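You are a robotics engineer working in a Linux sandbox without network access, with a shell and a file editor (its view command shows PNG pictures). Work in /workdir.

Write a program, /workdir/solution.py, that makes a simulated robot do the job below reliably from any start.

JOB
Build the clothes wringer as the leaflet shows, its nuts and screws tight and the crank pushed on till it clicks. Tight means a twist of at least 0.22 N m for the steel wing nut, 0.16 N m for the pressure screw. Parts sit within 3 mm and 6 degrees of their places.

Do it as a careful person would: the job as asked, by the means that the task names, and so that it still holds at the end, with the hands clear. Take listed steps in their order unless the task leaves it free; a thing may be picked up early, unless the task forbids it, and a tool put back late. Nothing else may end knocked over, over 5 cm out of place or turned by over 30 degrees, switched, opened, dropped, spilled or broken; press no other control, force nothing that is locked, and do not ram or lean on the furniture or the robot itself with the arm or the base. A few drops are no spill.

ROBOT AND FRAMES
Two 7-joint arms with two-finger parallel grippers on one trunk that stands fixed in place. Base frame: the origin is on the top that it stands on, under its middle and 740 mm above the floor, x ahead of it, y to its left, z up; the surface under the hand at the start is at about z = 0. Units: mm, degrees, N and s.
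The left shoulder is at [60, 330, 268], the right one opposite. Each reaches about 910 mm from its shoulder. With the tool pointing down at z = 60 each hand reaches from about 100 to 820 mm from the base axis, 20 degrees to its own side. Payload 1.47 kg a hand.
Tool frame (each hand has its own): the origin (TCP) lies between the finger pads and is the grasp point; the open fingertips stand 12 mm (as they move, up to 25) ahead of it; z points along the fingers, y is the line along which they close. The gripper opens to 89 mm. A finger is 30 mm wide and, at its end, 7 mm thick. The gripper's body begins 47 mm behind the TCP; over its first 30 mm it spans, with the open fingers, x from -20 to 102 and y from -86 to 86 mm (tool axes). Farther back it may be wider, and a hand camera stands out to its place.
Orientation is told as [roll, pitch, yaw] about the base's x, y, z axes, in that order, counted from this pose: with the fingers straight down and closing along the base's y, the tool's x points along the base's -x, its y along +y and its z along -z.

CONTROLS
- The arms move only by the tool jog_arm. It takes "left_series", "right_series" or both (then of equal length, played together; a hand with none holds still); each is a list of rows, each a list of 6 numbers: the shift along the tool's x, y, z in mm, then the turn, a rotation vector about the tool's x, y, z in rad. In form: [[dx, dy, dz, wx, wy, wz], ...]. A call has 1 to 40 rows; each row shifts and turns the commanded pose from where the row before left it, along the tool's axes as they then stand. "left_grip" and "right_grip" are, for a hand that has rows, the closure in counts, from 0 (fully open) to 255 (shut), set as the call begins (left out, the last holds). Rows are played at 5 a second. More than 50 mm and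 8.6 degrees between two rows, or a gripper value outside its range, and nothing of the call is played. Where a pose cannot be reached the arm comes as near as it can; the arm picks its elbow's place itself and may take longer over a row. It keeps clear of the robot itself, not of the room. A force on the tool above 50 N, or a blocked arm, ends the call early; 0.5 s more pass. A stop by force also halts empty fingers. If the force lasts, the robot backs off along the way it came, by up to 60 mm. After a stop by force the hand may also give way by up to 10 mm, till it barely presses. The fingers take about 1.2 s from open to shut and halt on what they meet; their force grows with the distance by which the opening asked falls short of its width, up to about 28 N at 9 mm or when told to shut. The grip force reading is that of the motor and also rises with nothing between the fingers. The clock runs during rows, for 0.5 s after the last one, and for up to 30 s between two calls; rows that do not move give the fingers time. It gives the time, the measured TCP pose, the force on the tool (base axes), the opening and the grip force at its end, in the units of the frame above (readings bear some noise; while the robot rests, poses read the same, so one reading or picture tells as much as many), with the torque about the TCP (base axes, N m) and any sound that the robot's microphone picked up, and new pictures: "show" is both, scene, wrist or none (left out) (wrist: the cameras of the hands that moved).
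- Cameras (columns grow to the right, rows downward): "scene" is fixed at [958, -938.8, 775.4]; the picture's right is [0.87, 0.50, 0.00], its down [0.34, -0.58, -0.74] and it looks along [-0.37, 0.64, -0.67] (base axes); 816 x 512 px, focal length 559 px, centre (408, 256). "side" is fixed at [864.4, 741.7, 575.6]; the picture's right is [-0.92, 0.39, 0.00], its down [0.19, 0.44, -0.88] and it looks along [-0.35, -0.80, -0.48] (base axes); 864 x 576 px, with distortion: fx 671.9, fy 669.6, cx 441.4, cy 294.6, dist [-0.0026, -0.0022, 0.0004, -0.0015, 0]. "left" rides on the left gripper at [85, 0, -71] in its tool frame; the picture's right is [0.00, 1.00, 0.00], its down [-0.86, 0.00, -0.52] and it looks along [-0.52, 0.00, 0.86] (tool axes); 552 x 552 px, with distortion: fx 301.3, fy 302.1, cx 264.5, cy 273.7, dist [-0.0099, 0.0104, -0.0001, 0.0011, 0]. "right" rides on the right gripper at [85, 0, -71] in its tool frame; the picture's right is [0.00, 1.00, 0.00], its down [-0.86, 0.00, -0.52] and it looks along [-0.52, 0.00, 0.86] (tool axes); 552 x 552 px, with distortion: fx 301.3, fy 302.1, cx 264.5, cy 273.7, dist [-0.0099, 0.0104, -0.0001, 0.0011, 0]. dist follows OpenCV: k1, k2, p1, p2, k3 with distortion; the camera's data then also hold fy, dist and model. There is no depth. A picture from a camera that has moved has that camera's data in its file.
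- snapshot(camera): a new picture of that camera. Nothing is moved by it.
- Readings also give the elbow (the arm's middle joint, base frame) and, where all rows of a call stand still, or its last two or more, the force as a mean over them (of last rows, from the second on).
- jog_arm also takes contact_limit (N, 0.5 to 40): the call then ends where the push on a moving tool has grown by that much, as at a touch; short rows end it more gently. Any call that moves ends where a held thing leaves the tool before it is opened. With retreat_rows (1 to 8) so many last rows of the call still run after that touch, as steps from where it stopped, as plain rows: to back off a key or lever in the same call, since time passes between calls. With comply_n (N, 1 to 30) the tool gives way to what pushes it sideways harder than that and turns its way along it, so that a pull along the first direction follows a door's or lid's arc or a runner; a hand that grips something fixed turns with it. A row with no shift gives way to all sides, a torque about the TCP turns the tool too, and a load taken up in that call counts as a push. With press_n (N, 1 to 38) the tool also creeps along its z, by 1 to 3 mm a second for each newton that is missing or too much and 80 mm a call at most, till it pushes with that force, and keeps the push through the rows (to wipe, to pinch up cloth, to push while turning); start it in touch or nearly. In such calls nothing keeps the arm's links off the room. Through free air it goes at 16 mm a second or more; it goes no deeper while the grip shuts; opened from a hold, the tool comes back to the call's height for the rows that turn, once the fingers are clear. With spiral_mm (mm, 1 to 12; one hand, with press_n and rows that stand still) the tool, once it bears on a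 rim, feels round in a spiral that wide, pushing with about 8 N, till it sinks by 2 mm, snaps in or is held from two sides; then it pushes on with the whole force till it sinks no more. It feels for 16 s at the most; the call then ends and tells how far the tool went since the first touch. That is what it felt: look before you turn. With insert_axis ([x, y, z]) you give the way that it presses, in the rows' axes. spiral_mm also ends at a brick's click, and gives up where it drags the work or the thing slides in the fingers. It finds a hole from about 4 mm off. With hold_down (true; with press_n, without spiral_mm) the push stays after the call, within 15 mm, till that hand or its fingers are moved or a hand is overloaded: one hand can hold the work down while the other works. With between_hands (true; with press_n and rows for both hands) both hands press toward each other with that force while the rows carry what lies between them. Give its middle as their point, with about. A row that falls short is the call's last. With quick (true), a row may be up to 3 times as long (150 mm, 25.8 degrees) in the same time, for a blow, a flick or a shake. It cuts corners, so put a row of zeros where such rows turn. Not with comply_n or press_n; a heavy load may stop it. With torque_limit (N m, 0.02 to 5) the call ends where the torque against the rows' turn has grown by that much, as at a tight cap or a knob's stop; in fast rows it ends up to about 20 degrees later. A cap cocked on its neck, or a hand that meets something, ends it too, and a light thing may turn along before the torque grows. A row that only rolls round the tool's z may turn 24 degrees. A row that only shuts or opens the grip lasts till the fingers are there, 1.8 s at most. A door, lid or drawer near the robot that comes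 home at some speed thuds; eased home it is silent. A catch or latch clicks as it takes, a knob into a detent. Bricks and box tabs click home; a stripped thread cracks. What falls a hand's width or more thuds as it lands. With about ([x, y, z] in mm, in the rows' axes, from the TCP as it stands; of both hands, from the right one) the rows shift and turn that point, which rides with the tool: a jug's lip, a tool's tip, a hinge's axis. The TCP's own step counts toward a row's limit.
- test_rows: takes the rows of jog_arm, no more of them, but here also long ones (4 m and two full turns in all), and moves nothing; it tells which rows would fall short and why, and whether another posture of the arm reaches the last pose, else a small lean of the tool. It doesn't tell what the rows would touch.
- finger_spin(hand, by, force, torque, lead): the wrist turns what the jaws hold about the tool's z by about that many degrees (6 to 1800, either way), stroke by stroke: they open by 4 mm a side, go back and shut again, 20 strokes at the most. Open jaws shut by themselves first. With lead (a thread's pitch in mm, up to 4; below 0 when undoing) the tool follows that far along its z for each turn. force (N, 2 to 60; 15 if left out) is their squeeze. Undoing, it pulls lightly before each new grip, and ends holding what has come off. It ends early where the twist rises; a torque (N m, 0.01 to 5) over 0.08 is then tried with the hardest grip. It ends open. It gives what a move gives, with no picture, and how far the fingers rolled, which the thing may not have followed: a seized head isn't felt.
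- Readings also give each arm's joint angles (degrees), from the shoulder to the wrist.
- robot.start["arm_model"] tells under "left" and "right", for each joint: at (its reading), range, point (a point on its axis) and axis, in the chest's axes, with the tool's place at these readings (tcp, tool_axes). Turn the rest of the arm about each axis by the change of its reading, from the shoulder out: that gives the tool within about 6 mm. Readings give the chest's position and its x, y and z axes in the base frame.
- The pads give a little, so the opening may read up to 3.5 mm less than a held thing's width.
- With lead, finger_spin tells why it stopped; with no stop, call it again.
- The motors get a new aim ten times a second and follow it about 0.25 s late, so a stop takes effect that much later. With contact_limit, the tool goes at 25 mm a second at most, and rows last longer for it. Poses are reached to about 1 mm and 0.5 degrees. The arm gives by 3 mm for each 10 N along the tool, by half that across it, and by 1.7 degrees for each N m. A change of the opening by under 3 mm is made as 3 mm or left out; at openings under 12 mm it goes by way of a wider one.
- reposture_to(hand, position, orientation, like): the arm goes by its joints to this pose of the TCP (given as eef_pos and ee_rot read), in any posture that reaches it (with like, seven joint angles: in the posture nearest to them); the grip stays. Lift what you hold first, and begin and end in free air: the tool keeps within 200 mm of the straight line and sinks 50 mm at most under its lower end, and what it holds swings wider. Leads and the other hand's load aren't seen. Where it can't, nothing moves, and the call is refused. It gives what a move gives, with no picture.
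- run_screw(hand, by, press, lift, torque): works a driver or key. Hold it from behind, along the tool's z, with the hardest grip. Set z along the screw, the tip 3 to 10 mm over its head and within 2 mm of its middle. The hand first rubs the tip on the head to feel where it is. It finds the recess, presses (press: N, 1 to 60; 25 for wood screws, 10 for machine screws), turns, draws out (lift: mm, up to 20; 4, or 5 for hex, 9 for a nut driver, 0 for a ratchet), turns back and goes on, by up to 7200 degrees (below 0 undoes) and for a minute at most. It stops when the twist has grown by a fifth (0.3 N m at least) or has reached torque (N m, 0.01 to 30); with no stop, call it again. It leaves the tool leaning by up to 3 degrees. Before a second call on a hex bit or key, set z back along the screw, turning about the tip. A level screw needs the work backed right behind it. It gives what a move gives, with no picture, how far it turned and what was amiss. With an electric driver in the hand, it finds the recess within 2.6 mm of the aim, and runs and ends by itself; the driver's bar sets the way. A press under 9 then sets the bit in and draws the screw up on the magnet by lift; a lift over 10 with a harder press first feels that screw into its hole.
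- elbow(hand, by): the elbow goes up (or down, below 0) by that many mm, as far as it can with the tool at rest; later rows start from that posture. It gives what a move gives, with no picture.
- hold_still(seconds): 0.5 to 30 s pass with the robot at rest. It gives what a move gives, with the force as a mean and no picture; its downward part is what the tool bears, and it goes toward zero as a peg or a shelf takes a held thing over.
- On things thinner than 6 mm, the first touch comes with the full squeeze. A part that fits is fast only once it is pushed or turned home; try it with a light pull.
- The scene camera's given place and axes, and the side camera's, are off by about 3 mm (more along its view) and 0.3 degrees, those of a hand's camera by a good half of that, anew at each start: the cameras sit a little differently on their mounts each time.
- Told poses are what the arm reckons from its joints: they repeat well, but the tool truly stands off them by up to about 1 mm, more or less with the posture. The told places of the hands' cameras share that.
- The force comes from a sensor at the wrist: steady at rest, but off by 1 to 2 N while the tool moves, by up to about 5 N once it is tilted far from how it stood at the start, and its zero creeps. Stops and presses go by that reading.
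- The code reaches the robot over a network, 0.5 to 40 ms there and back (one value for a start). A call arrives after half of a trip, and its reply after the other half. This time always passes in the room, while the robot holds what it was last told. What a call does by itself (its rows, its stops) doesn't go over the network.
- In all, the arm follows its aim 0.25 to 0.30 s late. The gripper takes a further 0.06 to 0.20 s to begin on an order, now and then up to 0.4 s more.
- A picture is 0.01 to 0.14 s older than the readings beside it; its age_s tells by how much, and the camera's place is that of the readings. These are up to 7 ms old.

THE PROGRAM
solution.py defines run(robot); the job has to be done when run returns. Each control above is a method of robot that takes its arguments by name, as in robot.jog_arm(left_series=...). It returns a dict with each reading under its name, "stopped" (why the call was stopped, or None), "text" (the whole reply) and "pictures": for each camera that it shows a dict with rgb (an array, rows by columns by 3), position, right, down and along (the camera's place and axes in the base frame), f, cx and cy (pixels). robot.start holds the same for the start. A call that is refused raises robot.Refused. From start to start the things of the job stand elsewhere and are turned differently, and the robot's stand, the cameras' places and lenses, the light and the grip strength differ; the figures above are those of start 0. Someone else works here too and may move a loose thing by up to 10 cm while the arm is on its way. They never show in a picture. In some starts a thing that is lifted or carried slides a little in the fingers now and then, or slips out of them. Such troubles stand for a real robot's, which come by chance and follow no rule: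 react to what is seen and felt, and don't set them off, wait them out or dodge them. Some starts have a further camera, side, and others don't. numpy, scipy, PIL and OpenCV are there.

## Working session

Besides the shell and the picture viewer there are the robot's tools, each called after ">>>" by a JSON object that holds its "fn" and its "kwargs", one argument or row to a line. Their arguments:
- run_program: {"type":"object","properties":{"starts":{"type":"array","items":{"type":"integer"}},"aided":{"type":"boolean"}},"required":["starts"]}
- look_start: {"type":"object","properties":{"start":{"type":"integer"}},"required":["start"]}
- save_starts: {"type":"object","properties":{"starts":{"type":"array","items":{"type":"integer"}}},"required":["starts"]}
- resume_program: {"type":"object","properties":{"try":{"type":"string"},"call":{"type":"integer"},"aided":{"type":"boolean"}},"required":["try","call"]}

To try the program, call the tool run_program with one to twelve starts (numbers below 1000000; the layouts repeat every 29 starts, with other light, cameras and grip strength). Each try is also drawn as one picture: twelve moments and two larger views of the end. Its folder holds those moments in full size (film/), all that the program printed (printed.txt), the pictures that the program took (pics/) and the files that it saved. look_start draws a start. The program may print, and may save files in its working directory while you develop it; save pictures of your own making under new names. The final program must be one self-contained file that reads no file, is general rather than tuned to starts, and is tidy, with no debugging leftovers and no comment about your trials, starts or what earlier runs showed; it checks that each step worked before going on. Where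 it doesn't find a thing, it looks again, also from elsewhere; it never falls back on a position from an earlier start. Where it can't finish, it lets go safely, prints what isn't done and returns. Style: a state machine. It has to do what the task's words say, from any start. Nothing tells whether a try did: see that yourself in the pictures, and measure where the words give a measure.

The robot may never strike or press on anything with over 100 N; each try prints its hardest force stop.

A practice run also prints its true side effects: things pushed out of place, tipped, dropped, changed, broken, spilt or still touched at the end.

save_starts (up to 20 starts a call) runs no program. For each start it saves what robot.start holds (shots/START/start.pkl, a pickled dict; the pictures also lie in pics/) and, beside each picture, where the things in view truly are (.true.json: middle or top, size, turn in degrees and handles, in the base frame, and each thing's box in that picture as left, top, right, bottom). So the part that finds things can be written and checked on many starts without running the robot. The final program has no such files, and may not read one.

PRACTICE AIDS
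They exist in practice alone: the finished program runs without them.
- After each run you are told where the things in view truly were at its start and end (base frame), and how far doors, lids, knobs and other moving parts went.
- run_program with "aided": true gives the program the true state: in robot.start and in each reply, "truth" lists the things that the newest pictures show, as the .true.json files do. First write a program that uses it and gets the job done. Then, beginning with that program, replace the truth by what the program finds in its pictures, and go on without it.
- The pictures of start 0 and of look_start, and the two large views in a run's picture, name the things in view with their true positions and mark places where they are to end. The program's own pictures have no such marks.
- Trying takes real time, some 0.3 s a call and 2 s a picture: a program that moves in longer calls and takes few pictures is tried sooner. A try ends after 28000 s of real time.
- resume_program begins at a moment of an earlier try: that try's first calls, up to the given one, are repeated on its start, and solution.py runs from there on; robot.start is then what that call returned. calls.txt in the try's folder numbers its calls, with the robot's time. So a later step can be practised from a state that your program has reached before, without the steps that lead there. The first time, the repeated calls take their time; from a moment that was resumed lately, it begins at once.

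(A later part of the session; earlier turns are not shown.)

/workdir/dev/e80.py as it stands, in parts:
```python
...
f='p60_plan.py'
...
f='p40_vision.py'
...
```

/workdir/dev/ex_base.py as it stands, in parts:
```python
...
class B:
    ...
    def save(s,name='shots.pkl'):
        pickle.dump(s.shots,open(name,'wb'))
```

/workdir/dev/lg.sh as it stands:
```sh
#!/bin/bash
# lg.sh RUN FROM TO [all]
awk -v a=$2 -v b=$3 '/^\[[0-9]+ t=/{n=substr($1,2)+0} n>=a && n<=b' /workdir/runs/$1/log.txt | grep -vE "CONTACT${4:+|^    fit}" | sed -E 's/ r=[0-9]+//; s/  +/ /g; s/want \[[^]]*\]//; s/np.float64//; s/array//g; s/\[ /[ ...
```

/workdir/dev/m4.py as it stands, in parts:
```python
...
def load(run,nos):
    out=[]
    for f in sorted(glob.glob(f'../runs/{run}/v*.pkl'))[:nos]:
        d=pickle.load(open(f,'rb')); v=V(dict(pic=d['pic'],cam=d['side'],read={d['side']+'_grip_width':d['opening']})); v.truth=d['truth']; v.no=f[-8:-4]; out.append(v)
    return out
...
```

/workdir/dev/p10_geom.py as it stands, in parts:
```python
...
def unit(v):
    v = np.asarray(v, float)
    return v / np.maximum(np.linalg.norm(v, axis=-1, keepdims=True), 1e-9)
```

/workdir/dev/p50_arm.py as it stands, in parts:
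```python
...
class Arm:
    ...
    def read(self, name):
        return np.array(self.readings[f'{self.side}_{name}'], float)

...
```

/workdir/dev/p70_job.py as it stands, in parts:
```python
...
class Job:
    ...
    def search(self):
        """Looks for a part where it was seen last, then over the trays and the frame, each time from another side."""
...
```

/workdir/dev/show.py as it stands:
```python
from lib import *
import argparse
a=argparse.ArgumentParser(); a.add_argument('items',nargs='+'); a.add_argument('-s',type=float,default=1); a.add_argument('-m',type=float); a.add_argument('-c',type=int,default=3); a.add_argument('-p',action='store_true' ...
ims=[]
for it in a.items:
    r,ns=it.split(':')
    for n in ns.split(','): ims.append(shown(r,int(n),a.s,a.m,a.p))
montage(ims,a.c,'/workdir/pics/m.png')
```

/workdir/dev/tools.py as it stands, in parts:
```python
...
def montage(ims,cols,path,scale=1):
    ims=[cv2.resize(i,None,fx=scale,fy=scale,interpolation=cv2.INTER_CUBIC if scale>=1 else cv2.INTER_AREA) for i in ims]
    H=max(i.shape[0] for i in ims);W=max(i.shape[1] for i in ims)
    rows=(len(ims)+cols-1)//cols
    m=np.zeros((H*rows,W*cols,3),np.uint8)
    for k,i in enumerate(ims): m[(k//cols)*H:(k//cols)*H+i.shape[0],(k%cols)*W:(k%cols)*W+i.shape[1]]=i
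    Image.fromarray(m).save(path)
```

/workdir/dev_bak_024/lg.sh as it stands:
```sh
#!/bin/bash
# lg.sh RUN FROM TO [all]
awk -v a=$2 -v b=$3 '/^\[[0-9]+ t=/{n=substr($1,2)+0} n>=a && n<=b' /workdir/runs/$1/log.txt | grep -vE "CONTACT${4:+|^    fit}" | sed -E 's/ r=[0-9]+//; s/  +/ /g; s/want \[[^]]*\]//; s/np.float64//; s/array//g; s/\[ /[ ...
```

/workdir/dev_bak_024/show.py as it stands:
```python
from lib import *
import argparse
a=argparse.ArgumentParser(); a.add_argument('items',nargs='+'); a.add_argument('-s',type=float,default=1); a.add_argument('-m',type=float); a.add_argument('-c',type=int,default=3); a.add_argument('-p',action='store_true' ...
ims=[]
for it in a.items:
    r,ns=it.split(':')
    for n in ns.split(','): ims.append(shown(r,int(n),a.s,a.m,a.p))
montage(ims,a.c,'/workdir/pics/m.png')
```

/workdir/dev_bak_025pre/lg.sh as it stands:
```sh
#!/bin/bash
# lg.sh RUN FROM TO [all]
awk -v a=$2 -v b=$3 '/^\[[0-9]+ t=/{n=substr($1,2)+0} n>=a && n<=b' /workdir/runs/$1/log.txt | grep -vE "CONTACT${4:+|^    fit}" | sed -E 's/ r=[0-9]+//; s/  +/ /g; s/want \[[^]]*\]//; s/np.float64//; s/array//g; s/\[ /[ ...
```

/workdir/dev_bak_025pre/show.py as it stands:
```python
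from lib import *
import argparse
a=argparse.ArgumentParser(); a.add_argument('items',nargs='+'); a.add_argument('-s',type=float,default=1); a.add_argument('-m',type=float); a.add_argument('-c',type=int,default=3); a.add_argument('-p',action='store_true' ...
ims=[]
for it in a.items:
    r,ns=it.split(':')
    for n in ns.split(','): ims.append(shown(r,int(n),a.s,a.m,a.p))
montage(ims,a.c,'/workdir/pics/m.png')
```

View /workdir/runs/026_start132/film.png

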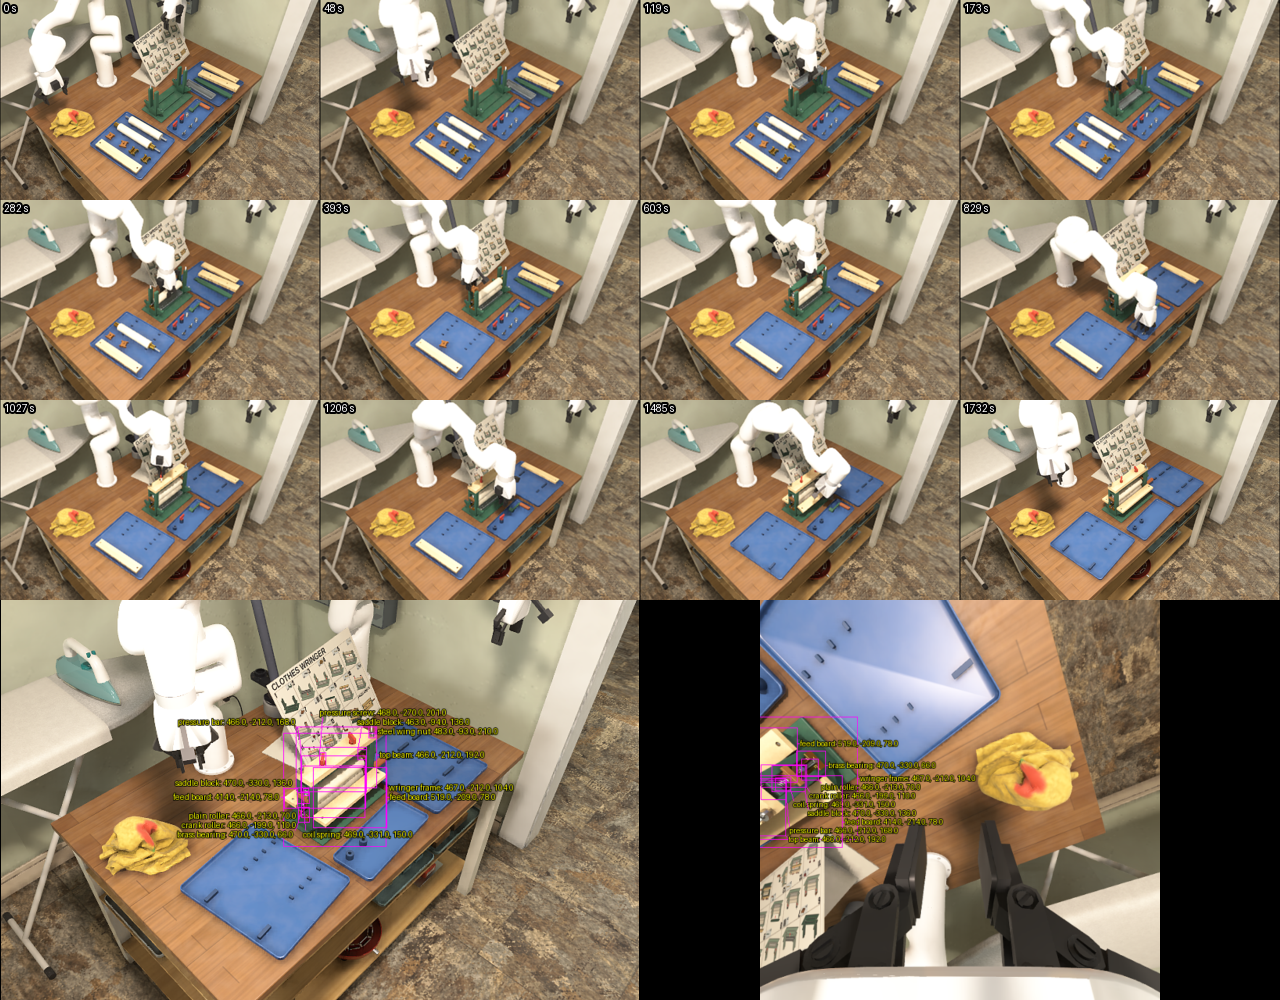

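```bash
cd /workdir/dev; python - <<'EOF'
from st import *
import re
for r in sorted(glob.glob('/workdir/runs/026_start*')):
    r=os.path.basename(r); f=sorted(glob.glob(f'/workdir/runs/{r}/s0*.pkl'))[-1]; d=pickle.load(open(f,'rb'))['readings']
    print(r,f[-8:-4],*[(k,np.round(d[k]).astype(int).tolist()) for k in ('right_eef_pos','right_elbow','right_joint angles','left_elbow')])
EOF
ls ../runs/026_start132/film; tail -4 ../runs/026_start132/calls.txt | cut -c1-300; ./lg.sh 026_start132 880 999 x | grep -v vice | tail -22; grep -il leaflet ../runs/026_start132/*.txt ../runs/026_start132/*.json 2>/dev/null
```

```text
026_start116 0695 ('right_eef_pos', [401, -601, 380]) ('right_elbow', [64, -347, 565]) ('right_joint angles', [-21, -8, -16, 100, -2, 87, -7]) ('left_elbow', [154, 282, 547])
026_start119 0743 ('right_eef_pos', [343, -222, 249]) ('right_elbow', [-61, -415, 527]) ('right_joint angles', [30, -39, -15, 148, 4, 66, -74]) ('left_elbow', [184, 325, 538])
026_start120 0756 ('right_eef_pos', [399, -602, 380]) ('right_elbow', [60, -353, 565]) ('right_joint angles', [-11, -8, -25, 100, -3, 87, -6]) ('left_elbow', [182, 258, 530])
026_start121 0792 ('right_eef_pos', [401, -600, 380]) ('right_elbow', [59, -353, 565]) ('right_joint angles', [-10, -9, -25, 100, -4, 87, -5]) ('left_elbow', [176, 274, 536])
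026_start123 0813 ('right_eef_pos', [399, -600, 380]) ('right_elbow', [32, -399, 556]) ('right_joint angles', [31, -17, -59, 100, -14, 90, 4]) ('left_elbow', [165, 282, 543])
026_start125 0722 ('right_eef_pos', [404, -601, 380]) ('right_elbow', [64, -351, 565]) ('right_joint angles', [-14, -8, -22, 100, -3, 87, -6]) ('left_elbow', [165, 264, 539])
026_start127 0695 ('right_eef_pos', [402, -599, 380]) ('right_elbow', [68, -343, 565]) ('right_joint angles', [-29, -8, -8, 100, -1, 88, -7]) ('left_elbow', [143, 274, 549])
026_start130 0703 ('right_eef_pos', [399, -601, 380]) ('right_elbow', [57, -354, 565]) ('right_joint angles', [-8, -9, -28, 100, -4, 88, -5]) ('left_elbow', [174, 271, 537])
026_start132 0926 ('right_eef_pos', [399, -601, 380]) ('right_elbow', [58, -355, 565]) ('right_joint angles', [-7, -9, -29, 100, -4, 88, -5]) ('left_elbow', [176, 266, 535])
026_start133 0689 ('right_eef_pos', [400, -600, 381]) ('right_elbow', [55, -356, 565]) ('right_joint angles', [-6, -9, -30, 100, -5, 87, -4]) ('left_elbow', [153, 271, 544])
026_start138 0709 ('right_eef_pos', [402, -600, 381]) ('right_elbow', [62, -349, 565]) ('right_joint angles', [-16, -8, -20, 100, -3, 87, -6]) ('left_elbow', [142, 281, 550])
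026_start144 0550 ('right_eef_pos', [340, -190, 250]) ('right_elbow', [-37, -320, 549]) ('right_joint angles', [7, -28, 24, 137, -2, 76, 118]) ('left_elbow', [182, 327, 539])
00_0s.png
01_48s.png
02_119s.png
03_173s.png
04_282s.png
05_393s.png
06_603s.png
07_829s.png
08_1027s.png
09_1206s.png
10_1485s.png
11_1732s.png
924 1724.9 s jog_arm
925 1727.9 s jog_arm
926 1727.9 s snapshot
927 1731.6 s jog_arm
[884 t=1648] let_go: crank 
[886 t=1651] check: crank 
 INSPECT crank like 0.85 [3.29 0.29 -0.67 13.49 3.42 4.13]
[888 t=1656] hang_crank: crank 
[895 t=1676] check: crank 
 INSPECT crank like 0.88 [3.43 0.61 -1.1 0.3 2.33 5.14]
[897 t=1679] press_crank: crank 
 #915 jog_arm ['heard: snap']
[924 t=1725] check: crank 
 INSPECT crank like 0.82 [0.24 -0.29 0.36 0.93 -0.42 -1.02]
[926 t=1728] choose: None 
[926 t=1728] finish: None 
END ('finish', None) calls 927 t 1731.6 real 9654
```

View /workdir/runs/026_start132/film/11_1732s.png

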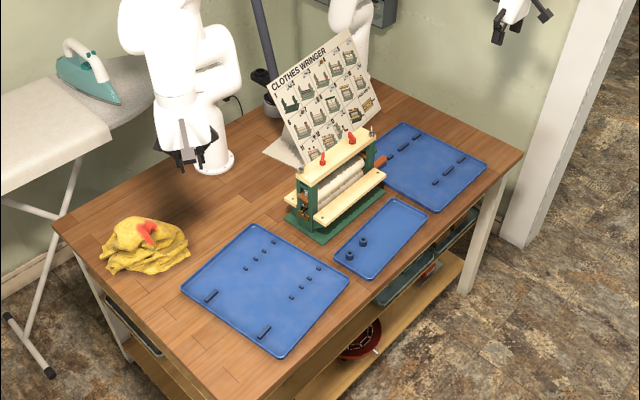

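```bash
cd /workdir/dev; python - <<'EOF'
from PIL import Image
import glob
fs=[sorted(glob.glob(f'/workdir/runs/026_start{s}/film/11_*'))[0] for s in (132,130,120)]+['/workdir/runs/026_start132/film/00_0s.png']
ims=[Image.open(f).convert('RGB') for f in fs]; print(ims[0].size)
w,h=ims[0].size
box=(int(w*.15),0,int(w*.7),int(h*.55))
c=[i.crop(box).resize((int((box[2]-box[0])*1.6),int((box[3]-box[1])*1.6)),Image.LANCZOS) for i in ims]
M=Image.new('RGB',(c[0].width*2,c[0].height*2))
for k,i in enumerate(c): M.paste(i,((k%2)*i.width,(k//2)*i.height))
M.save('/workdir/pics/m.png')
EOF
```

```text
(640, 400)
```

View /workdir/pics/m.png

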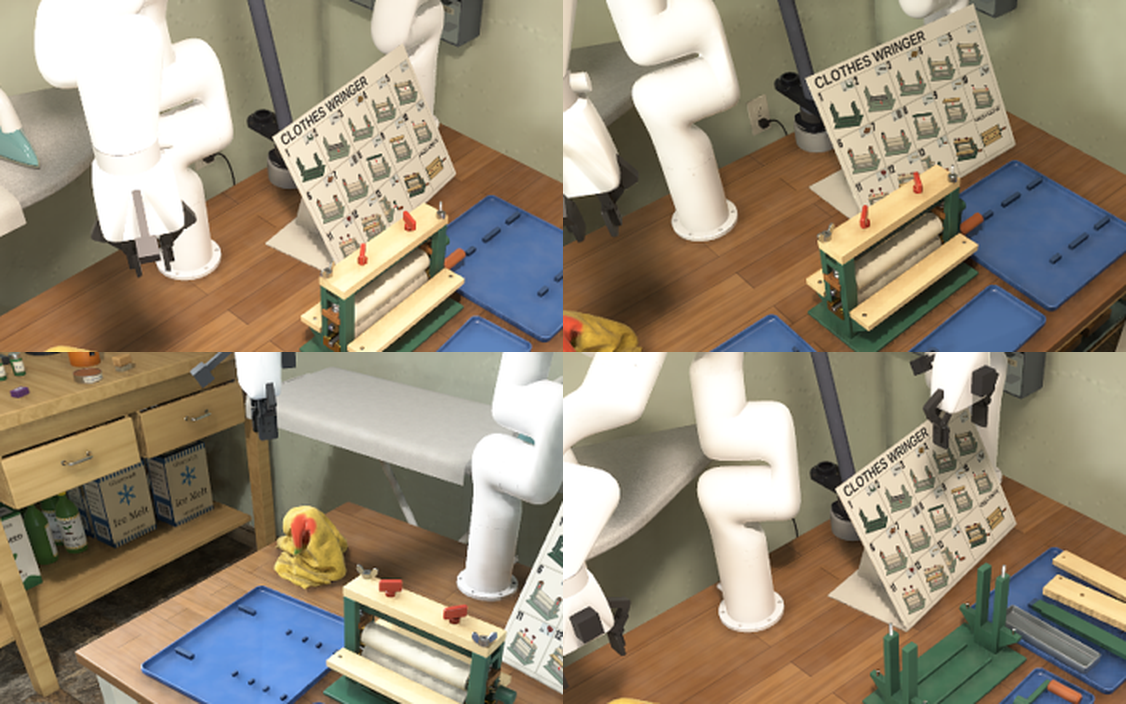

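```bash
cd /workdir/dev; python - <<'EOF'
from st import *
import re
for r in sorted(glob.glob('/workdir/runs/026_start*')):
    r=os.path.basename(r); fs=sorted(glob.glob(f'/workdir/runs/{r}/s0*.pkl')); a=pickle.load(open(fs[0],'rb'))['readings']; d=pickle.load(open(fs[-1],'rb'))['readings']
    J=np.array([pickle.load(open(f,'rb'))['readings']['left_joint angles'] for f in fs])
    print(r,'start',np.round(a['left_joint angles'])[:4],np.round(a['left_eef_pos']),'end',np.round(d['left_joint angles'])[:4],'range j1',J[:,0].min(),J[:,0].max(), 'R',np.round(a['right_eef_pos']))
EOF
ls /workdir/shots | tr '\n' ' '; ls /workdir/shots/16 /workdir/shots/16/pics; grep -l "still touched" /workdir/runs/*/*.txt | head
```

```text
026_start116 start [21. 14. 19. 86.] [493.   1. 316.] end [ 19.  11.  16. 100.] range j1 -12.4 42.3 R [ 356. -426.  368.]
026_start119 start [42.  0.  4. 93.] [392.  -9. 374.] end [ 5. 15. -6. 74.] range j1 -0.1 48.5 R [ 333. -472.  356.]
026_start120 start [ 38.   4.  11. 101.] [388. -48. 295.] end [25. 18. 15. 89.] range j1 0.1 50.6 R [ 355. -527.  384.]
026_start121 start [41. 19.  7. 80.] [455. -84. 303.] end [17. 16. 22. 93.] range j1 -12.4 43.2 R [ 342. -410.  335.]
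026_start123 start [32. 11. 10. 81.] [462. -13. 366.] end [18. 13. 16. 95.] range j1 -8.2 36.8 R [ 416. -335.  276.]
026_start125 start [30.  9. 10. 95.] [463.  -3. 300.] end [27. 15. 13. 94.] range j1 2.7 48.2 R [ 390. -508.  286.]
026_start127 start [ 47.   6.   3. 101.] [387. -62. 281.] end [ 31.   9.   6. 103.] range j1 2.5 47.2 R [ 359. -530.  347.]
026_start130 start [ 43.   2.   4. 105.] [390. -33. 286.] end [21. 16. 17. 93.] range j1 -0.7 54.5 R [ 387. -452.  344.]
026_start132 start [ 48.  -6.   6. 100.] [320. -28. 374.] end [22. 16. 16. 92.] range j1 2.1 48.0 R [ 195. -707.  216.]
026_start133 start [31. 10. 10. 91.] [462. -10. 316.] end [26. 12. 13. 98.] range j1 2.8 49.8 R [ 394. -506.  309.]
026_start138 start [30.  9. 10. 97.] [462.  -3. 289.] end [ 24.   9.  13. 104.] range j1 -12.6 33.8 R [ 407. -495.  294.]
026_start144 start [25.  9. 16. 94.] [463.  -2. 305.] end [ 3. 14. -3. 74.] range j1 0.5 30.4 R [ 408. -494.  298.]
0 1 10 11 12 13 14 15 16 17 18 19 2 20 21 22 23 24 25 26 27 28 29 3 4 5 6 7 8 9 /workdir/shots/16:
pics
start.pkl

/workdir/shots/16/pics:
000_left.json
000_left.png
000_left.true.json
000_right.json
000_right.png
000_right.true.json
000_scene.json
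000_scene.png
000_scene.true.json
000_side.json
000_side.png
000_side.true.json
```

```bash
cd /workdir/dev; python - <<'EOF'
from lib import *
from PIL import Image
d=pickle.load(open('/workdir/shots/16/start.pkl','rb'))
for k,p in d['pictures'].items(): print(k,np.round(p['position']),p['rgb'].shape)
ims=[cv2.resize(d['pictures'][k]['rgb'],None,fx=1.0,fy=1.0) for k in ('scene','side')]
montage(ims,2,'/workdir/pics/m.png')
EOF
```

```text
scene [ 995. -698.  980.] (512, 816, 3)
right [ 464. -330.  428.] (552, 552, 3)
left [232. -48. 446.] (552, 552, 3)
side [ 1557. -1127.   438.] (576, 864, 3)
```

View /workdir/pics/m.png

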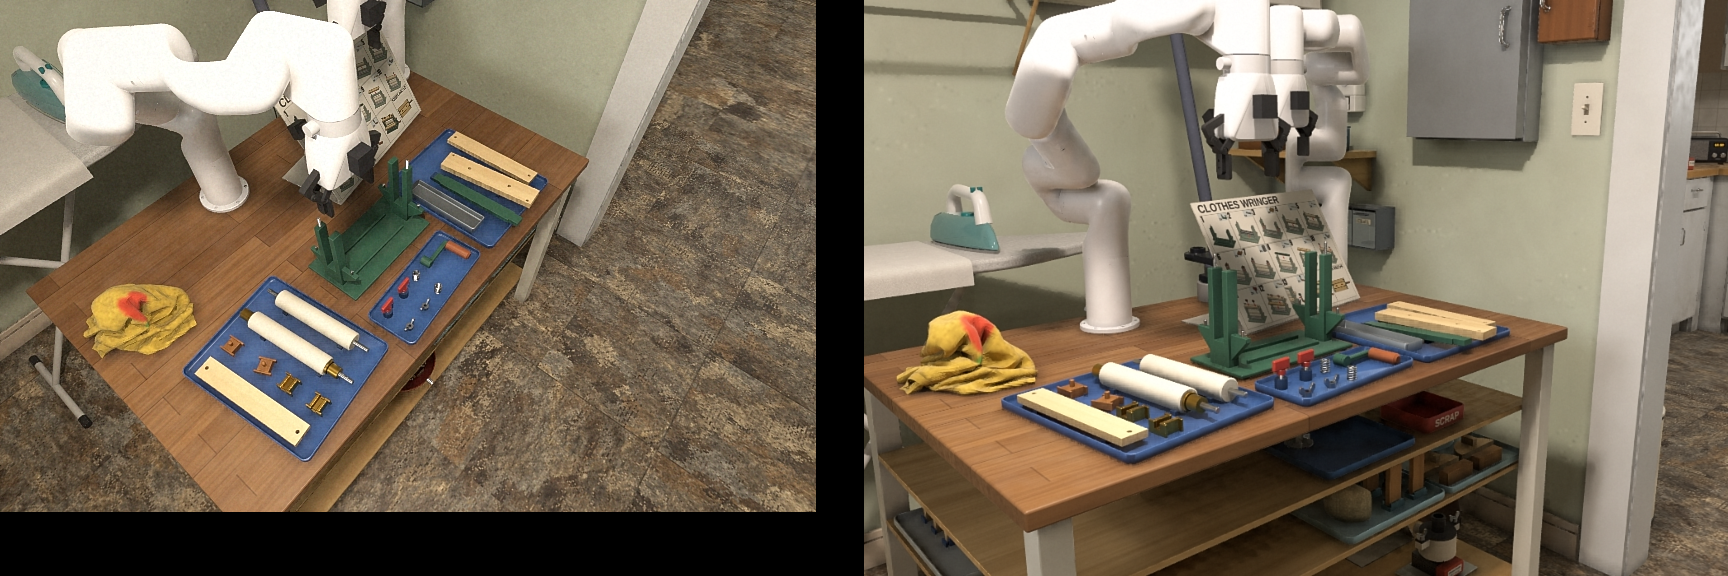

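```bash
cd /workdir/dev; ls ../runs/026_start132/pics | head -8; python - <<'EOF'
from lib import *
import json
d=pickle.load(open('/workdir/shots/16/start.pkl','rb')); p=d['pictures']['side']
def ray(p,u): return np.array(p['position'],float),unit(np.array(p['right'])*(u[0]-p['cx'])/p['f']+np.array(p['down'])*(u[1]-p['cy'])/p.get('fy',p['f'])+np.array(p['along']))
try:
    q=json.load(open('/workdir/runs/026_start132/pics/000_scene.json')); print(q)
    for a,b in (((327,203),(268,85)),((448,191),(349,30)),((496,297),(379,104))):
        (o1,d1),(o2,d2)=ray(p,a),ray(q,np.array(b)*816/640); t=np.linalg.lstsq(np.c_[d1,-d2],o2-o1,rcond=None)[0]; print(o1+t[0]*d1,o2+t[1]*d2)
except Exception as e: print(e)
print(d['arm_model']['left'])
EOF
```

```text
000_left.json
000_left.png
000_right.json
000_right.png
000_scene.json
000_scene.png
000_side.json
000_side.png
{'position': [1199.1, -1045.5, 1121.1], 'right': [0.7235, 0.6903, 0.0], 'down': [0.486, -0.5094, -0.7102], 'along': [-0.4902, 0.5138, -0.7041], 'f': 703.4, 'cx': 408.0, 'cy': 256.0, 'age_s': 0.039}
[ 171.55 -193.28  259.91] [ 176.7  -185.27  261.79]
[119.46 201.24 257.05] [128.67 211.73 260.93]
[229.03 264.53  -4.92] [232.5  268.29  -3.51]
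{'at': [53.31, -3.48, 2.35, 96.79, 0.12, 86.75, -124.28], 'range': [[-175.0, 175.0], [-116.0, 118.0], [-175.0, 175.0], [-3.0, 181.0], [-175.0, 175.0], [-95.0, 178.0], [-175.0, 175.0]], 'point': [[60.0, 330.0, 0.0], [60.0, 330.0, 0.0], [49.4, 344.3, 292.5], [78.9, 301.0, 295.7], [274.2, 14.9, 353.2], [274.2, 14.9, 353.2], [317.1, -47.8, 256.1]], 'axis': [[0.0, 0.0, -1.0], [0.8019, 0.5974, 0.0], [0.0362, -0.0487, -0.9982], [0.8257, 0.5642, 0.0025], [-0.5633, 0.8242, 0.0579], [0.8256, 0.5643, 0.0003], [0.0003, -0.0011, 1.0]], 'slides': [False, False, False, False, False, False, False], 'tcp': [317.0, -47.6, 106.3], 'tool_axes': [[-1.0, -0.0013, 0.0003], [-0.0013, 1.0, 0.0011], [-0.0003, 0.0011, -1.0]]}
```

```bash
cd /workdir/dev; ls -d ../runs/*_start16 ../runs/*_start45 2>/dev/null; (cd ../runs/026_start132; ls | grep -v "^[sv][0-9]" | tr '\n' ' '); python - <<'EOF'
from lib import *
from PIL import Image
fs=sorted(glob.glob('/workdir/runs/026_start132/film/*.png')); ims=[np.array(Image.open(f).convert('RGB')) for f in fs]
ref=cv2.cvtColor(ims[-1],cv2.COLOR_RGB2GRAY)
for f,i in zip(fs,ims):
    g=cv2.cvtColor(i,cv2.COLOR_RGB2GRAY); out=[]
    for (x,y) in ((278,92),(272,150),(368,100),(345,45)):
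        t=ref[y-9:y+9,x-9:x+9]; r=cv2.matchTemplate(cv2.resize(g[y-19:y+19,x-19:x+19],None,fx=4,fy=4),cv2.resize(t,None,fx=4,fy=4),cv2.TM_CCOEFF_NORMED); _,m,_,l=cv2.minMaxLoc(r); out.append(((l[0]-40)/4,(l[1]-40)/4,round(m,2)))
    print(os.path.basename(f),out)
d=cv2.absdiff(ims[1],ims[-1])
montage([cv2.resize(x[0:200,230:430],None,fx=3,fy=3,interpolation=cv2.INTER_CUBIC) for x in (ims[1],ims[-1],np.clip(d*3.,0,255).astype(np.uint8))],3,'/workdir/pics/m.png')
EOF
```

```text
../runs/009_start16
../runs/011_start16
calls.txt elbow.pkl film film.png fits.pkl lag.pkl log.txt pics printed.txt solution.py 00_0s.png [(-0.25, -0.25, 0.98), (-0.25, -0.25, 1.0), (-1.5, -1.0, 0.97), (-2.0, -10.0, 0.43)]
01_48s.png [(-0.25, -0.25, 0.96), (-0.5, 0.0, 0.99), (-1.5, -1.0, 0.94), (-1.75, -0.75, 0.95)]
02_119s.png [(-0.25, -0.25, 0.95), (-1.0, 0.25, 0.92), (-1.25, -1.25, 0.68), (2.25, 7.75, 0.29)]
03_173s.png [(-10.0, 2.25, 0.5), (-0.5, -0.5, 0.9), (-1.5, -1.0, 0.94), (-1.75, -0.75, 0.95)]
04_282s.png [(-4.75, 3.0, 0.73), (-0.25, 0.0, 0.97), (-1.5, -1.0, 0.94), (-1.75, -0.75, 0.95)]
05_393s.png [(10.0, 9.25, 0.73), (-0.25, 0.0, 0.99), (-1.5, -1.0, 0.94), (-1.75, -0.75, 0.95)]
06_603s.png [(-0.25, -0.25, 0.94), (-1.0, 0.5, 0.92), (-1.25, -1.5, 0.83), (-1.25, -1.75, 0.37)]
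07_829s.png [(-6.25, 10.0, 0.62), (0.25, -0.75, 0.93), (-1.5, -1.0, 0.94), (-1.75, -0.75, 0.95)]
08_1027s.png [(-0.25, -0.25, 0.82), (-0.75, 0.5, 0.94), (-1.5, -1.0, 0.94), (-1.75, -0.75, 0.51)]
09_1206s.png [(-0.25, -0.25, 0.92), (-1.0, 0.25, 0.94), (-0.5, 3.5, 0.32), (-1.75, -0.75, 0.95)]
10_1485s.png [(-0.25, -0.25, 0.95), (-0.5, 0.25, 0.97), (-1.75, -1.5, 0.7), (-1.0, -1.25, 0.48)]
11_1732s.png [(0.0, 0.0, 1.0), (0.0, 0.0, 1.0), (0.0, 0.0, 1.0), (0.0, 0.0, 1.0)]
```

View /workdir/pics/m.png

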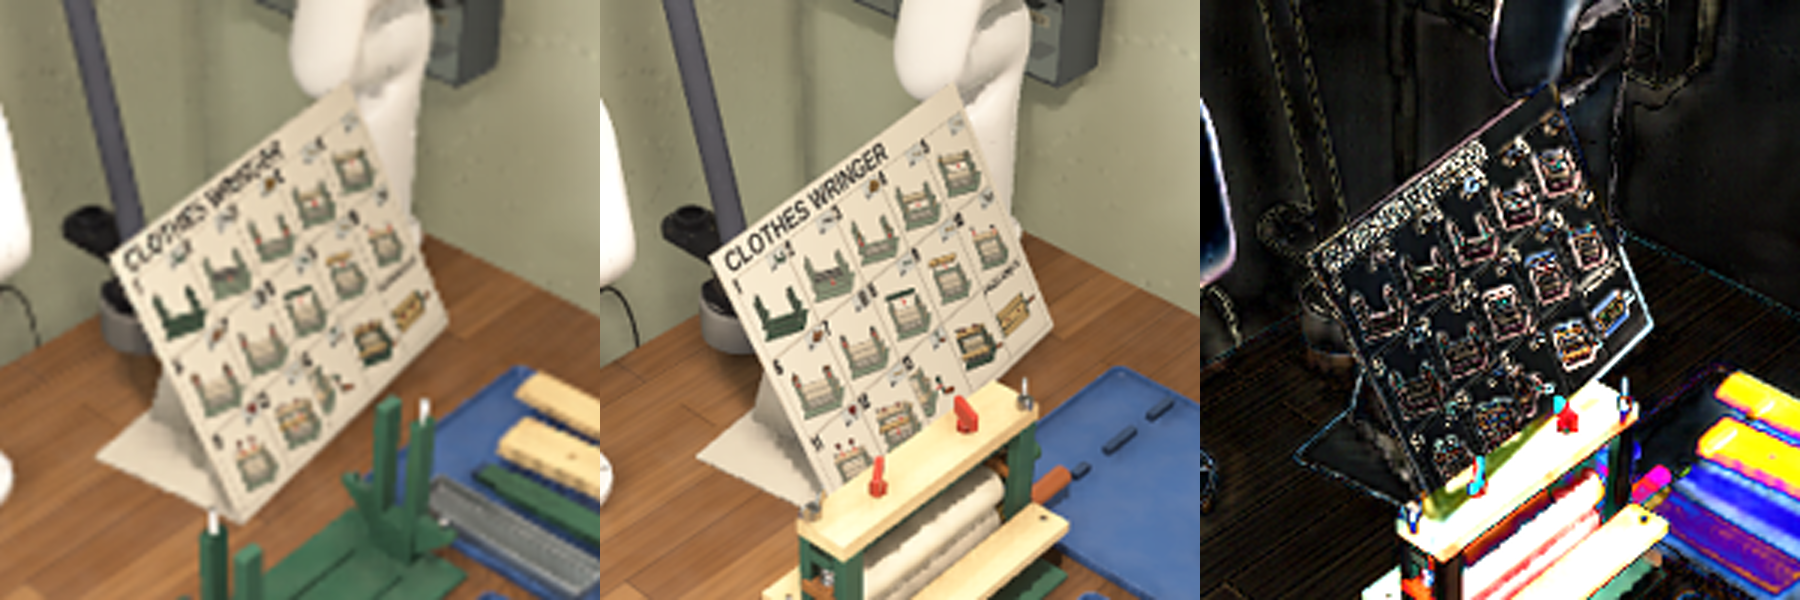

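```bash
cd /workdir/dev; python - <<'EOF'
from st import *
r='026_start132'; last=None
for f in sorted(glob.glob(f'/workdir/runs/{r}/s0*.pkl')):
    s=pickle.load(open(f,'rb')); d=s['readings']; J=np.round(d['left_joint angles'])
    if last is None or np.abs(J-last).max()>3: print(f[-8:-4],round(d['t']),s['state'],s['todo'][:1],J,np.round(d['left_eef_pos']),np.round(d['left_elbow']))
    last=J
print(d['arm_model']['right']['axis'][:2],d['arm_model']['left']['axis'][:2])
EOF
sed -n 1,3p ../runs/026_start132/calls.txt; ls ../runs/026_start132/pics | tail -5
```

```text
0000 0 wake ['drip pan'] [  48.   -6.    6.  100.    1.   86. -126.] [320. -28. 374.] [ 69. 312. 565.]
0004 9 find_frame ['drip pan'] [ 3. 14. -3. 74.  0. 92. -0.] [600. 330. 380.] [184. 327. 539.]
0676 1361 take ['near feed board'] [ 17.  18.   4. 123. -20.  46.  36.] [512. 194.  62.] [195. 285. 529.]
0686 1380 insert ['near feed board'] [ 47.  33.  22. 100. -61.  50.  16.] [ 402. -197.  106.] [184. 170. 486.]
0692 1388 check ['near feed board'] [ 47.  28.  25. 102. -56.  54.  15.] [ 372. -197.  142.] [166. 183. 504.]
0695 1398 approach ['far feed board'] [ 4. 14. -5. 74.  1. 92. -1.] [600. 330. 382.] [183. 326. 539.]
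0895 1676 check ['crank'] [ 32.  12.   9. 110.  -3.  57. 133.] [462.  -4. 181.] [152. 264. 543.]
0897 1679 press_crank ['crank'] [25. 16. 13. 93.  7. 73. 82.] [482. -24. 259.] [172. 265. 536.]
0924 1725 check ['crank'] [ 18.   9.  16. 130.  46.  31.  87.] [459.   0. 128.] [148. 286. 549.]
0926 1728 finish [] [22. 16. 16. 92.  5. 73. 83.] [483. -28. 259.] [176. 266. 535.]
[[0.0, 0.0, 1.0], [0.6848, 0.7287, 0.0]] [[0.0, 0.0, -1.0], [0.7429, 0.6694, 0.0]]
1 2.2 s jog_arm
2 3.1 s jog_arm
3 6.3 s reposture_to
949_right.png
958_left.json
958_left.png
987_left.json
987_left.png
```

```bash
cd /workdir/dev; cat > t77.py <<'EOF'
import re,glob,sys
for f in sorted(glob.glob('/workdir/runs/02[346]_start*/log.txt')):
    L=open(f).read().split('\n'); cur=None; seq=[]; last=None
    for l in L:
        m=re.match(r'\[(\d+) t=(\d+).*?\] (\w+): (.*?) (\(|$)',l)
        if m:
            st,name=m.group(3),m.group(4)
            if 'board' not in name: continue
            if st=='approach': seq=[]; arm=re.search(r"'(\w)",l).group(1); lasting='True' in l
            if st=='try_beside' and last: seq.append('%.1f'%last[0])
            if st=='let_go' and last and lasting: seq.append('LET h%.1f/%.1f F%s T%s'%last); out=f[14:26]+' '+name[:4]+' '+arm+' '+m.group(1)+' '+' '.join(seq)
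            if st=='rub_board': print('      rub')
        m=re.search(r't\d+ h (-?[\d.]+)/(-?[\d.]+) off .*F (\[.*?\]) T (\[.*?\])',l)
        if m: last=(float(m.group(1)),float(m.group(2)),re.sub(' +',' ',m.group(3)),re.sub(' +',' ',m.group(4)))
        m=re.search(r'INSPECT \w+ feed board like ([\d.]+) (.*)',l)
        if m: print(out,'->',m.group(1),re.sub(' +',' ',m.group(2)) if float(m.group(1))<.6 or abs(float(m.group(2).strip('[] ').split()[4]))>1 else ''); out='   again'
EOF
python t77.py | cut -c1-190
```

```text
      rubTraceback (most recent call last):
  File "/workdir/dev/t77.py", line 16, in <module>
    if m: print(out,'->',m.group(1),re.sub(' +',' ',m.group(2)) if float(m.group(1))<.6 or abs(float(m.group(2).strip('[] ').split()[4]))>1 else ''); out='   again'
                ^^^
NameError: name 'out' is not defined. Did you mean: 'oct'?
```

```bash
cd /workdir/dev; python show.py 026_start119:639,641,669 -s 1.1 -c 3
```

```text
(no output)
```

View /workdir/pics/m.png

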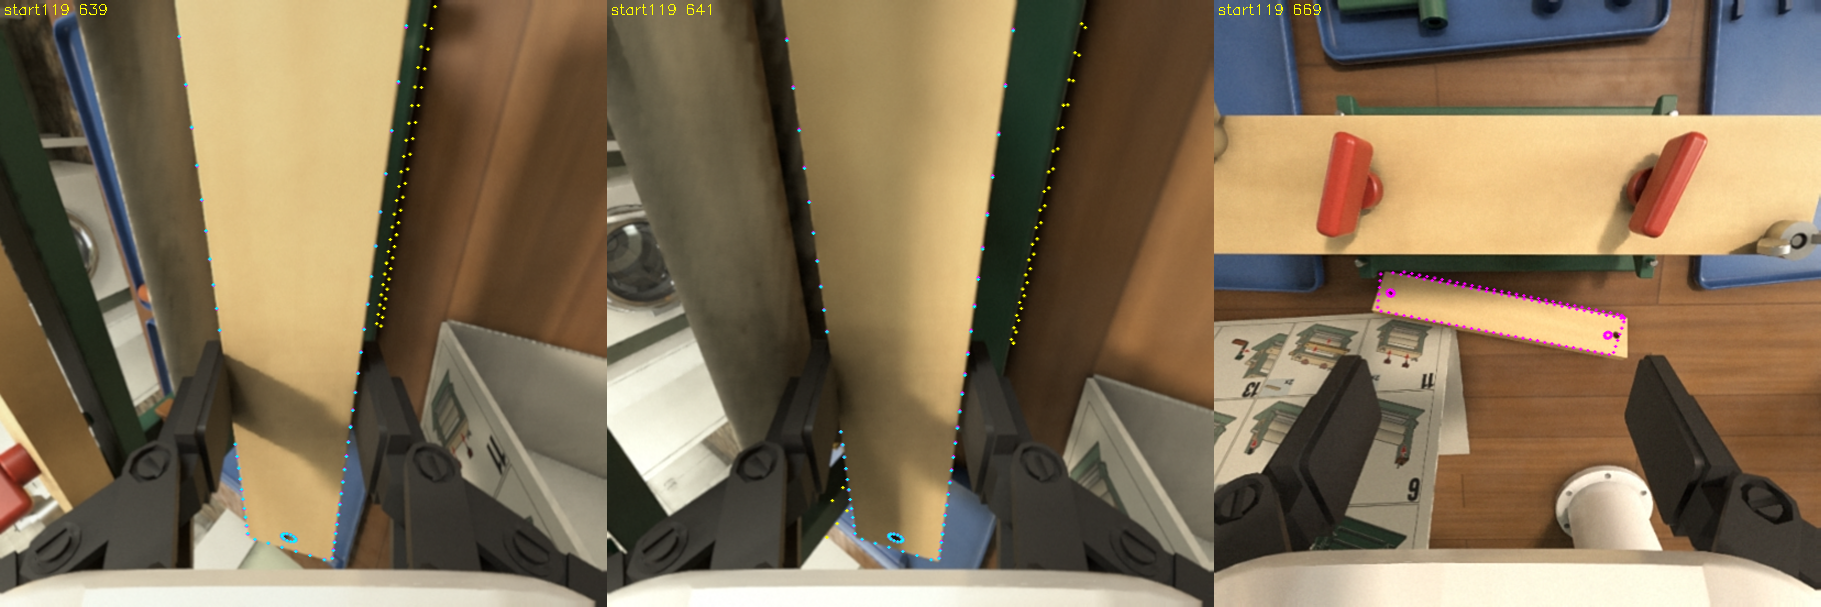

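```bash
cd /workdir/dev; sed -i 's/cur=None; seq=\[\]; last=None/out="?"; seq=[]; last=None; lasting=True; arm="?"/' t77.py; python t77.py | cut -c1-190
```

```text
      rub
? -> 1.13 
024_start30/ near r 645 LET h0.3/0.3 F[-0.3 1.4 2.4] T[ 0.05 0.02 -0.1 ] -> 0.80 
024_start30/ far  r 698 LET h0.3/-2.3 F[-0.2 -0.3 5.6] T[-0.05 -0. -0.01] -> 1.09 
024_start31/ near l 609 LET h1.2/0.0 F[ 0.2 -0.1 0.2] T[-0.06 0.06 -0.01] -> 0.91 
024_start31/ far  r 629 LET h1.6/0.0 F[-0.3 -1.8 0.7] T[-0.01 0.11 0.19] -> 1.07 
024_start35/ near l 635 LET h0.6/0.0 F[ 2.8 -0.5 1.6] T[-0.08 0.01 0.02] -> 0.72 
024_start35/ far  r 660 LET h0.6/-1.5 F[ 0. -0.7 4.3] T[ 0.07 -0.04 0.01] -> 1.13 
024_start39/ near l 682 LET h4.3/3.0 F[-1.6 -0. 2.9] T[0.02 0.01 0.01] -> 0.82 
024_start39/ far  r 704 LET h0.6/0.0 F[ 0. 0.1 -0.3] T[ 0.01 -0.01 -0.05] -> 1.11 
024_start42/ near l 577 LET h0.1/-0.1 F[0.2 0.3 0.2] T[ 0. 0.06 -0.04] -> 0.85 
024_start42/ far  r 600 LET h1.2/-0.0 F[-0.8 -0.5 0.6] T[-0.06 0.03 0.02] -> 1.06 
024_start47/ near l 652 5.3 LET h3.6/1.7 F[-1.8 -0.7 3.8] T[ 0.06 -0.01 -0.02] -> 0.92 
024_start47/ far  r 674 LET h0.8/0.7 F[-0. -0.7 0.8] T[ 0.01 0. -0.12] -> 1.09 
024_start48/ near l 625 LET h2.4/1.5 F[-0.1 1.8 2.7] T[-0.02 0.17 0.05] -> 0.86 [ 0.11 1.42 4.41 0.2 -1.74 0.85]
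      rub
   again -> 0.88 
024_start48/ far  r 666 LET h1.0/0.0 F[-0.2 0.4 0.3] T[-0. 0.1 -0.03] -> 1.08 
024_start54/ near l 570 LET h2.6/0.0 F[ 0.2 -0. 0.1] T[0.02 0.03 0.01] -> 0.87 
024_start54/ far  r 592 LET h1.0/-0.1 F[-1.8 1.5 0.8] T[ 0.04 -0.01 -0.14] -> 1.11 
024_start55/ near l 627 7.6 7.3 6.8 7.2 LET h2.4/0.4 F[-1. -3.2 3.6] T[-0.09 -0.01 0.01] -> 0.76 
024_start55/ far  r 647 LET h1.6/-0.0 F[-0.1 0. -0. ] T[-0.01 -0. 0. ] -> 1.11 
024_start56/ near l 568 LET h1.4/-1.8 F[-0.3 2.3 3.9] T[ 0.06 -0.1 0.02] -> 0.72 
024_start56/ far  r 594 LET h1.0/0.0 F[-0.1 -0.9 0.8] T[ 0.04 -0.02 0.03] -> 1.10 
026_start116 near l 595 LET h0.9/0.8 F[0. 0.8 0.5] T[ 0.06 -0.02 -0. ] -> 0.94 
026_start116 far  r 615 LET h1.9/-0.0 F[-1.7 -1.4 1.1] T[-0.01 -0.01 0.05] -> 0.99 
026_start119 near l 653 4.9 LET h3.8/2.7 F[ 1.2 -0.2 3.2] T[-0. 0.08 0.02] -> 0.24 [ 1.04 0.09 -2.54 0.9 -2.54 0.03]
026_start119 near l 708 LET h3.5/1.0 F[-3.1 -0.7 4.3] T[ 0.02 -0.03 -0.08] -> 0.87 
026_start120 near l 632 LET h0.2/0.2 F[ 0.9 -1. 1.1] T[-0. -0.02 0.01] -> 0.95 
026_start120 far  r 677 LET h0.4/-2.0 F[0.2 2.1 2.8] T[0.05 0.08 0.07] -> 1.11 
026_start121 near l 674 LET h1.4/-0.0 F[0.1 0.7 0.4] T[-0.04 -0.05 0.01] -> 0.60 
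026_start121 far  r 710 5.7 LET h0.3/-0.6 F[-0. -0.2 1.4] T[0.01 0.03 0.08] -> 1.03 
026_start123 near l 712 5.5 LET h2.0/-0.2 F[1.3 2.2 3.8] T[0.09 0.03 0.05] -> 0.94 
026_start123 far  r 751 5.6 5.8 LET h2.4/0.3 F[ 0.7 -0.6 4.2] T[ 0.2 -0.12 0.08] -> 1.15 
026_start125 near l 617 LET h1.6/0.4 F[-0.4 -0.1 2.5] T[-0.03 -0.12 -0.02] -> 0.72 
026_start125 far  r 661 LET h0.7/0.7 F[0.6 0.7 2.7] T[-0. 0.02 0.05] -> 1.03 
026_start127 near l 611 LET h0.5/0.0 F[-0.3 0.2 0.1] T[ 0.01 -0.01 -0.01] -> 0.71 
026_start127 far  r 634 LET h1.1/-0.0 F[-0.8 1.9 3.2] T[ 0.01 -0.04 -0.04] -> 1.12 
026_start130 near l 596 LET h3.5/2.5 F[ 1.1 -0.4 2.9] T[-0.03 0.01 0.01] -> 0.96 [-0.05 0.89 5.54 0.06 2.7 -0.68]
      rub
   again -> 0.92 
026_start130 far  r 628 LET h1.2/0.1 F[-0.3 1.5 3. ] T[ 0.01 0.03 -0.04] -> 1.01 
026_start132 near l 690 LET h0.9/0.0 F[-0.8 1.5 1.1] T[ 0.03 -0.09 0.22] -> 0.85 
026_start132 far  r 833 5.4 5.0 4.9 4.7 5.0 4.9 5.3 5.4 5.6 6.3 5.8 6.3 5.9 5.5 LET h2.1/-2.2 F[ 1.1 -2.1 3.8] T[0.45 0.02 0.04] -> 1.06 
026_start133 near l 585 LET h0.3/-0.0 F[-0.1 0.9 0.4] T[ 0.02 0.04 -0.03] -> 1.04 
026_start133 far  r 629 LET h1.5/-0.0 F[0.4 2.4 1.5] T[ 0.1 -0.04 0.15] -> 1.09 
026_start138 near l 611 LET h0.1/-0.2 F[0.9 1.8 0.8] T[ 0.06 -0.07 0.06] -> 0.81 
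026_start138 far  r 633 LET h0.6/-0.0 F[ 0.3 -0.4 0.1] T[ 0.02 0.03 -0. ] -> 1.12 
```

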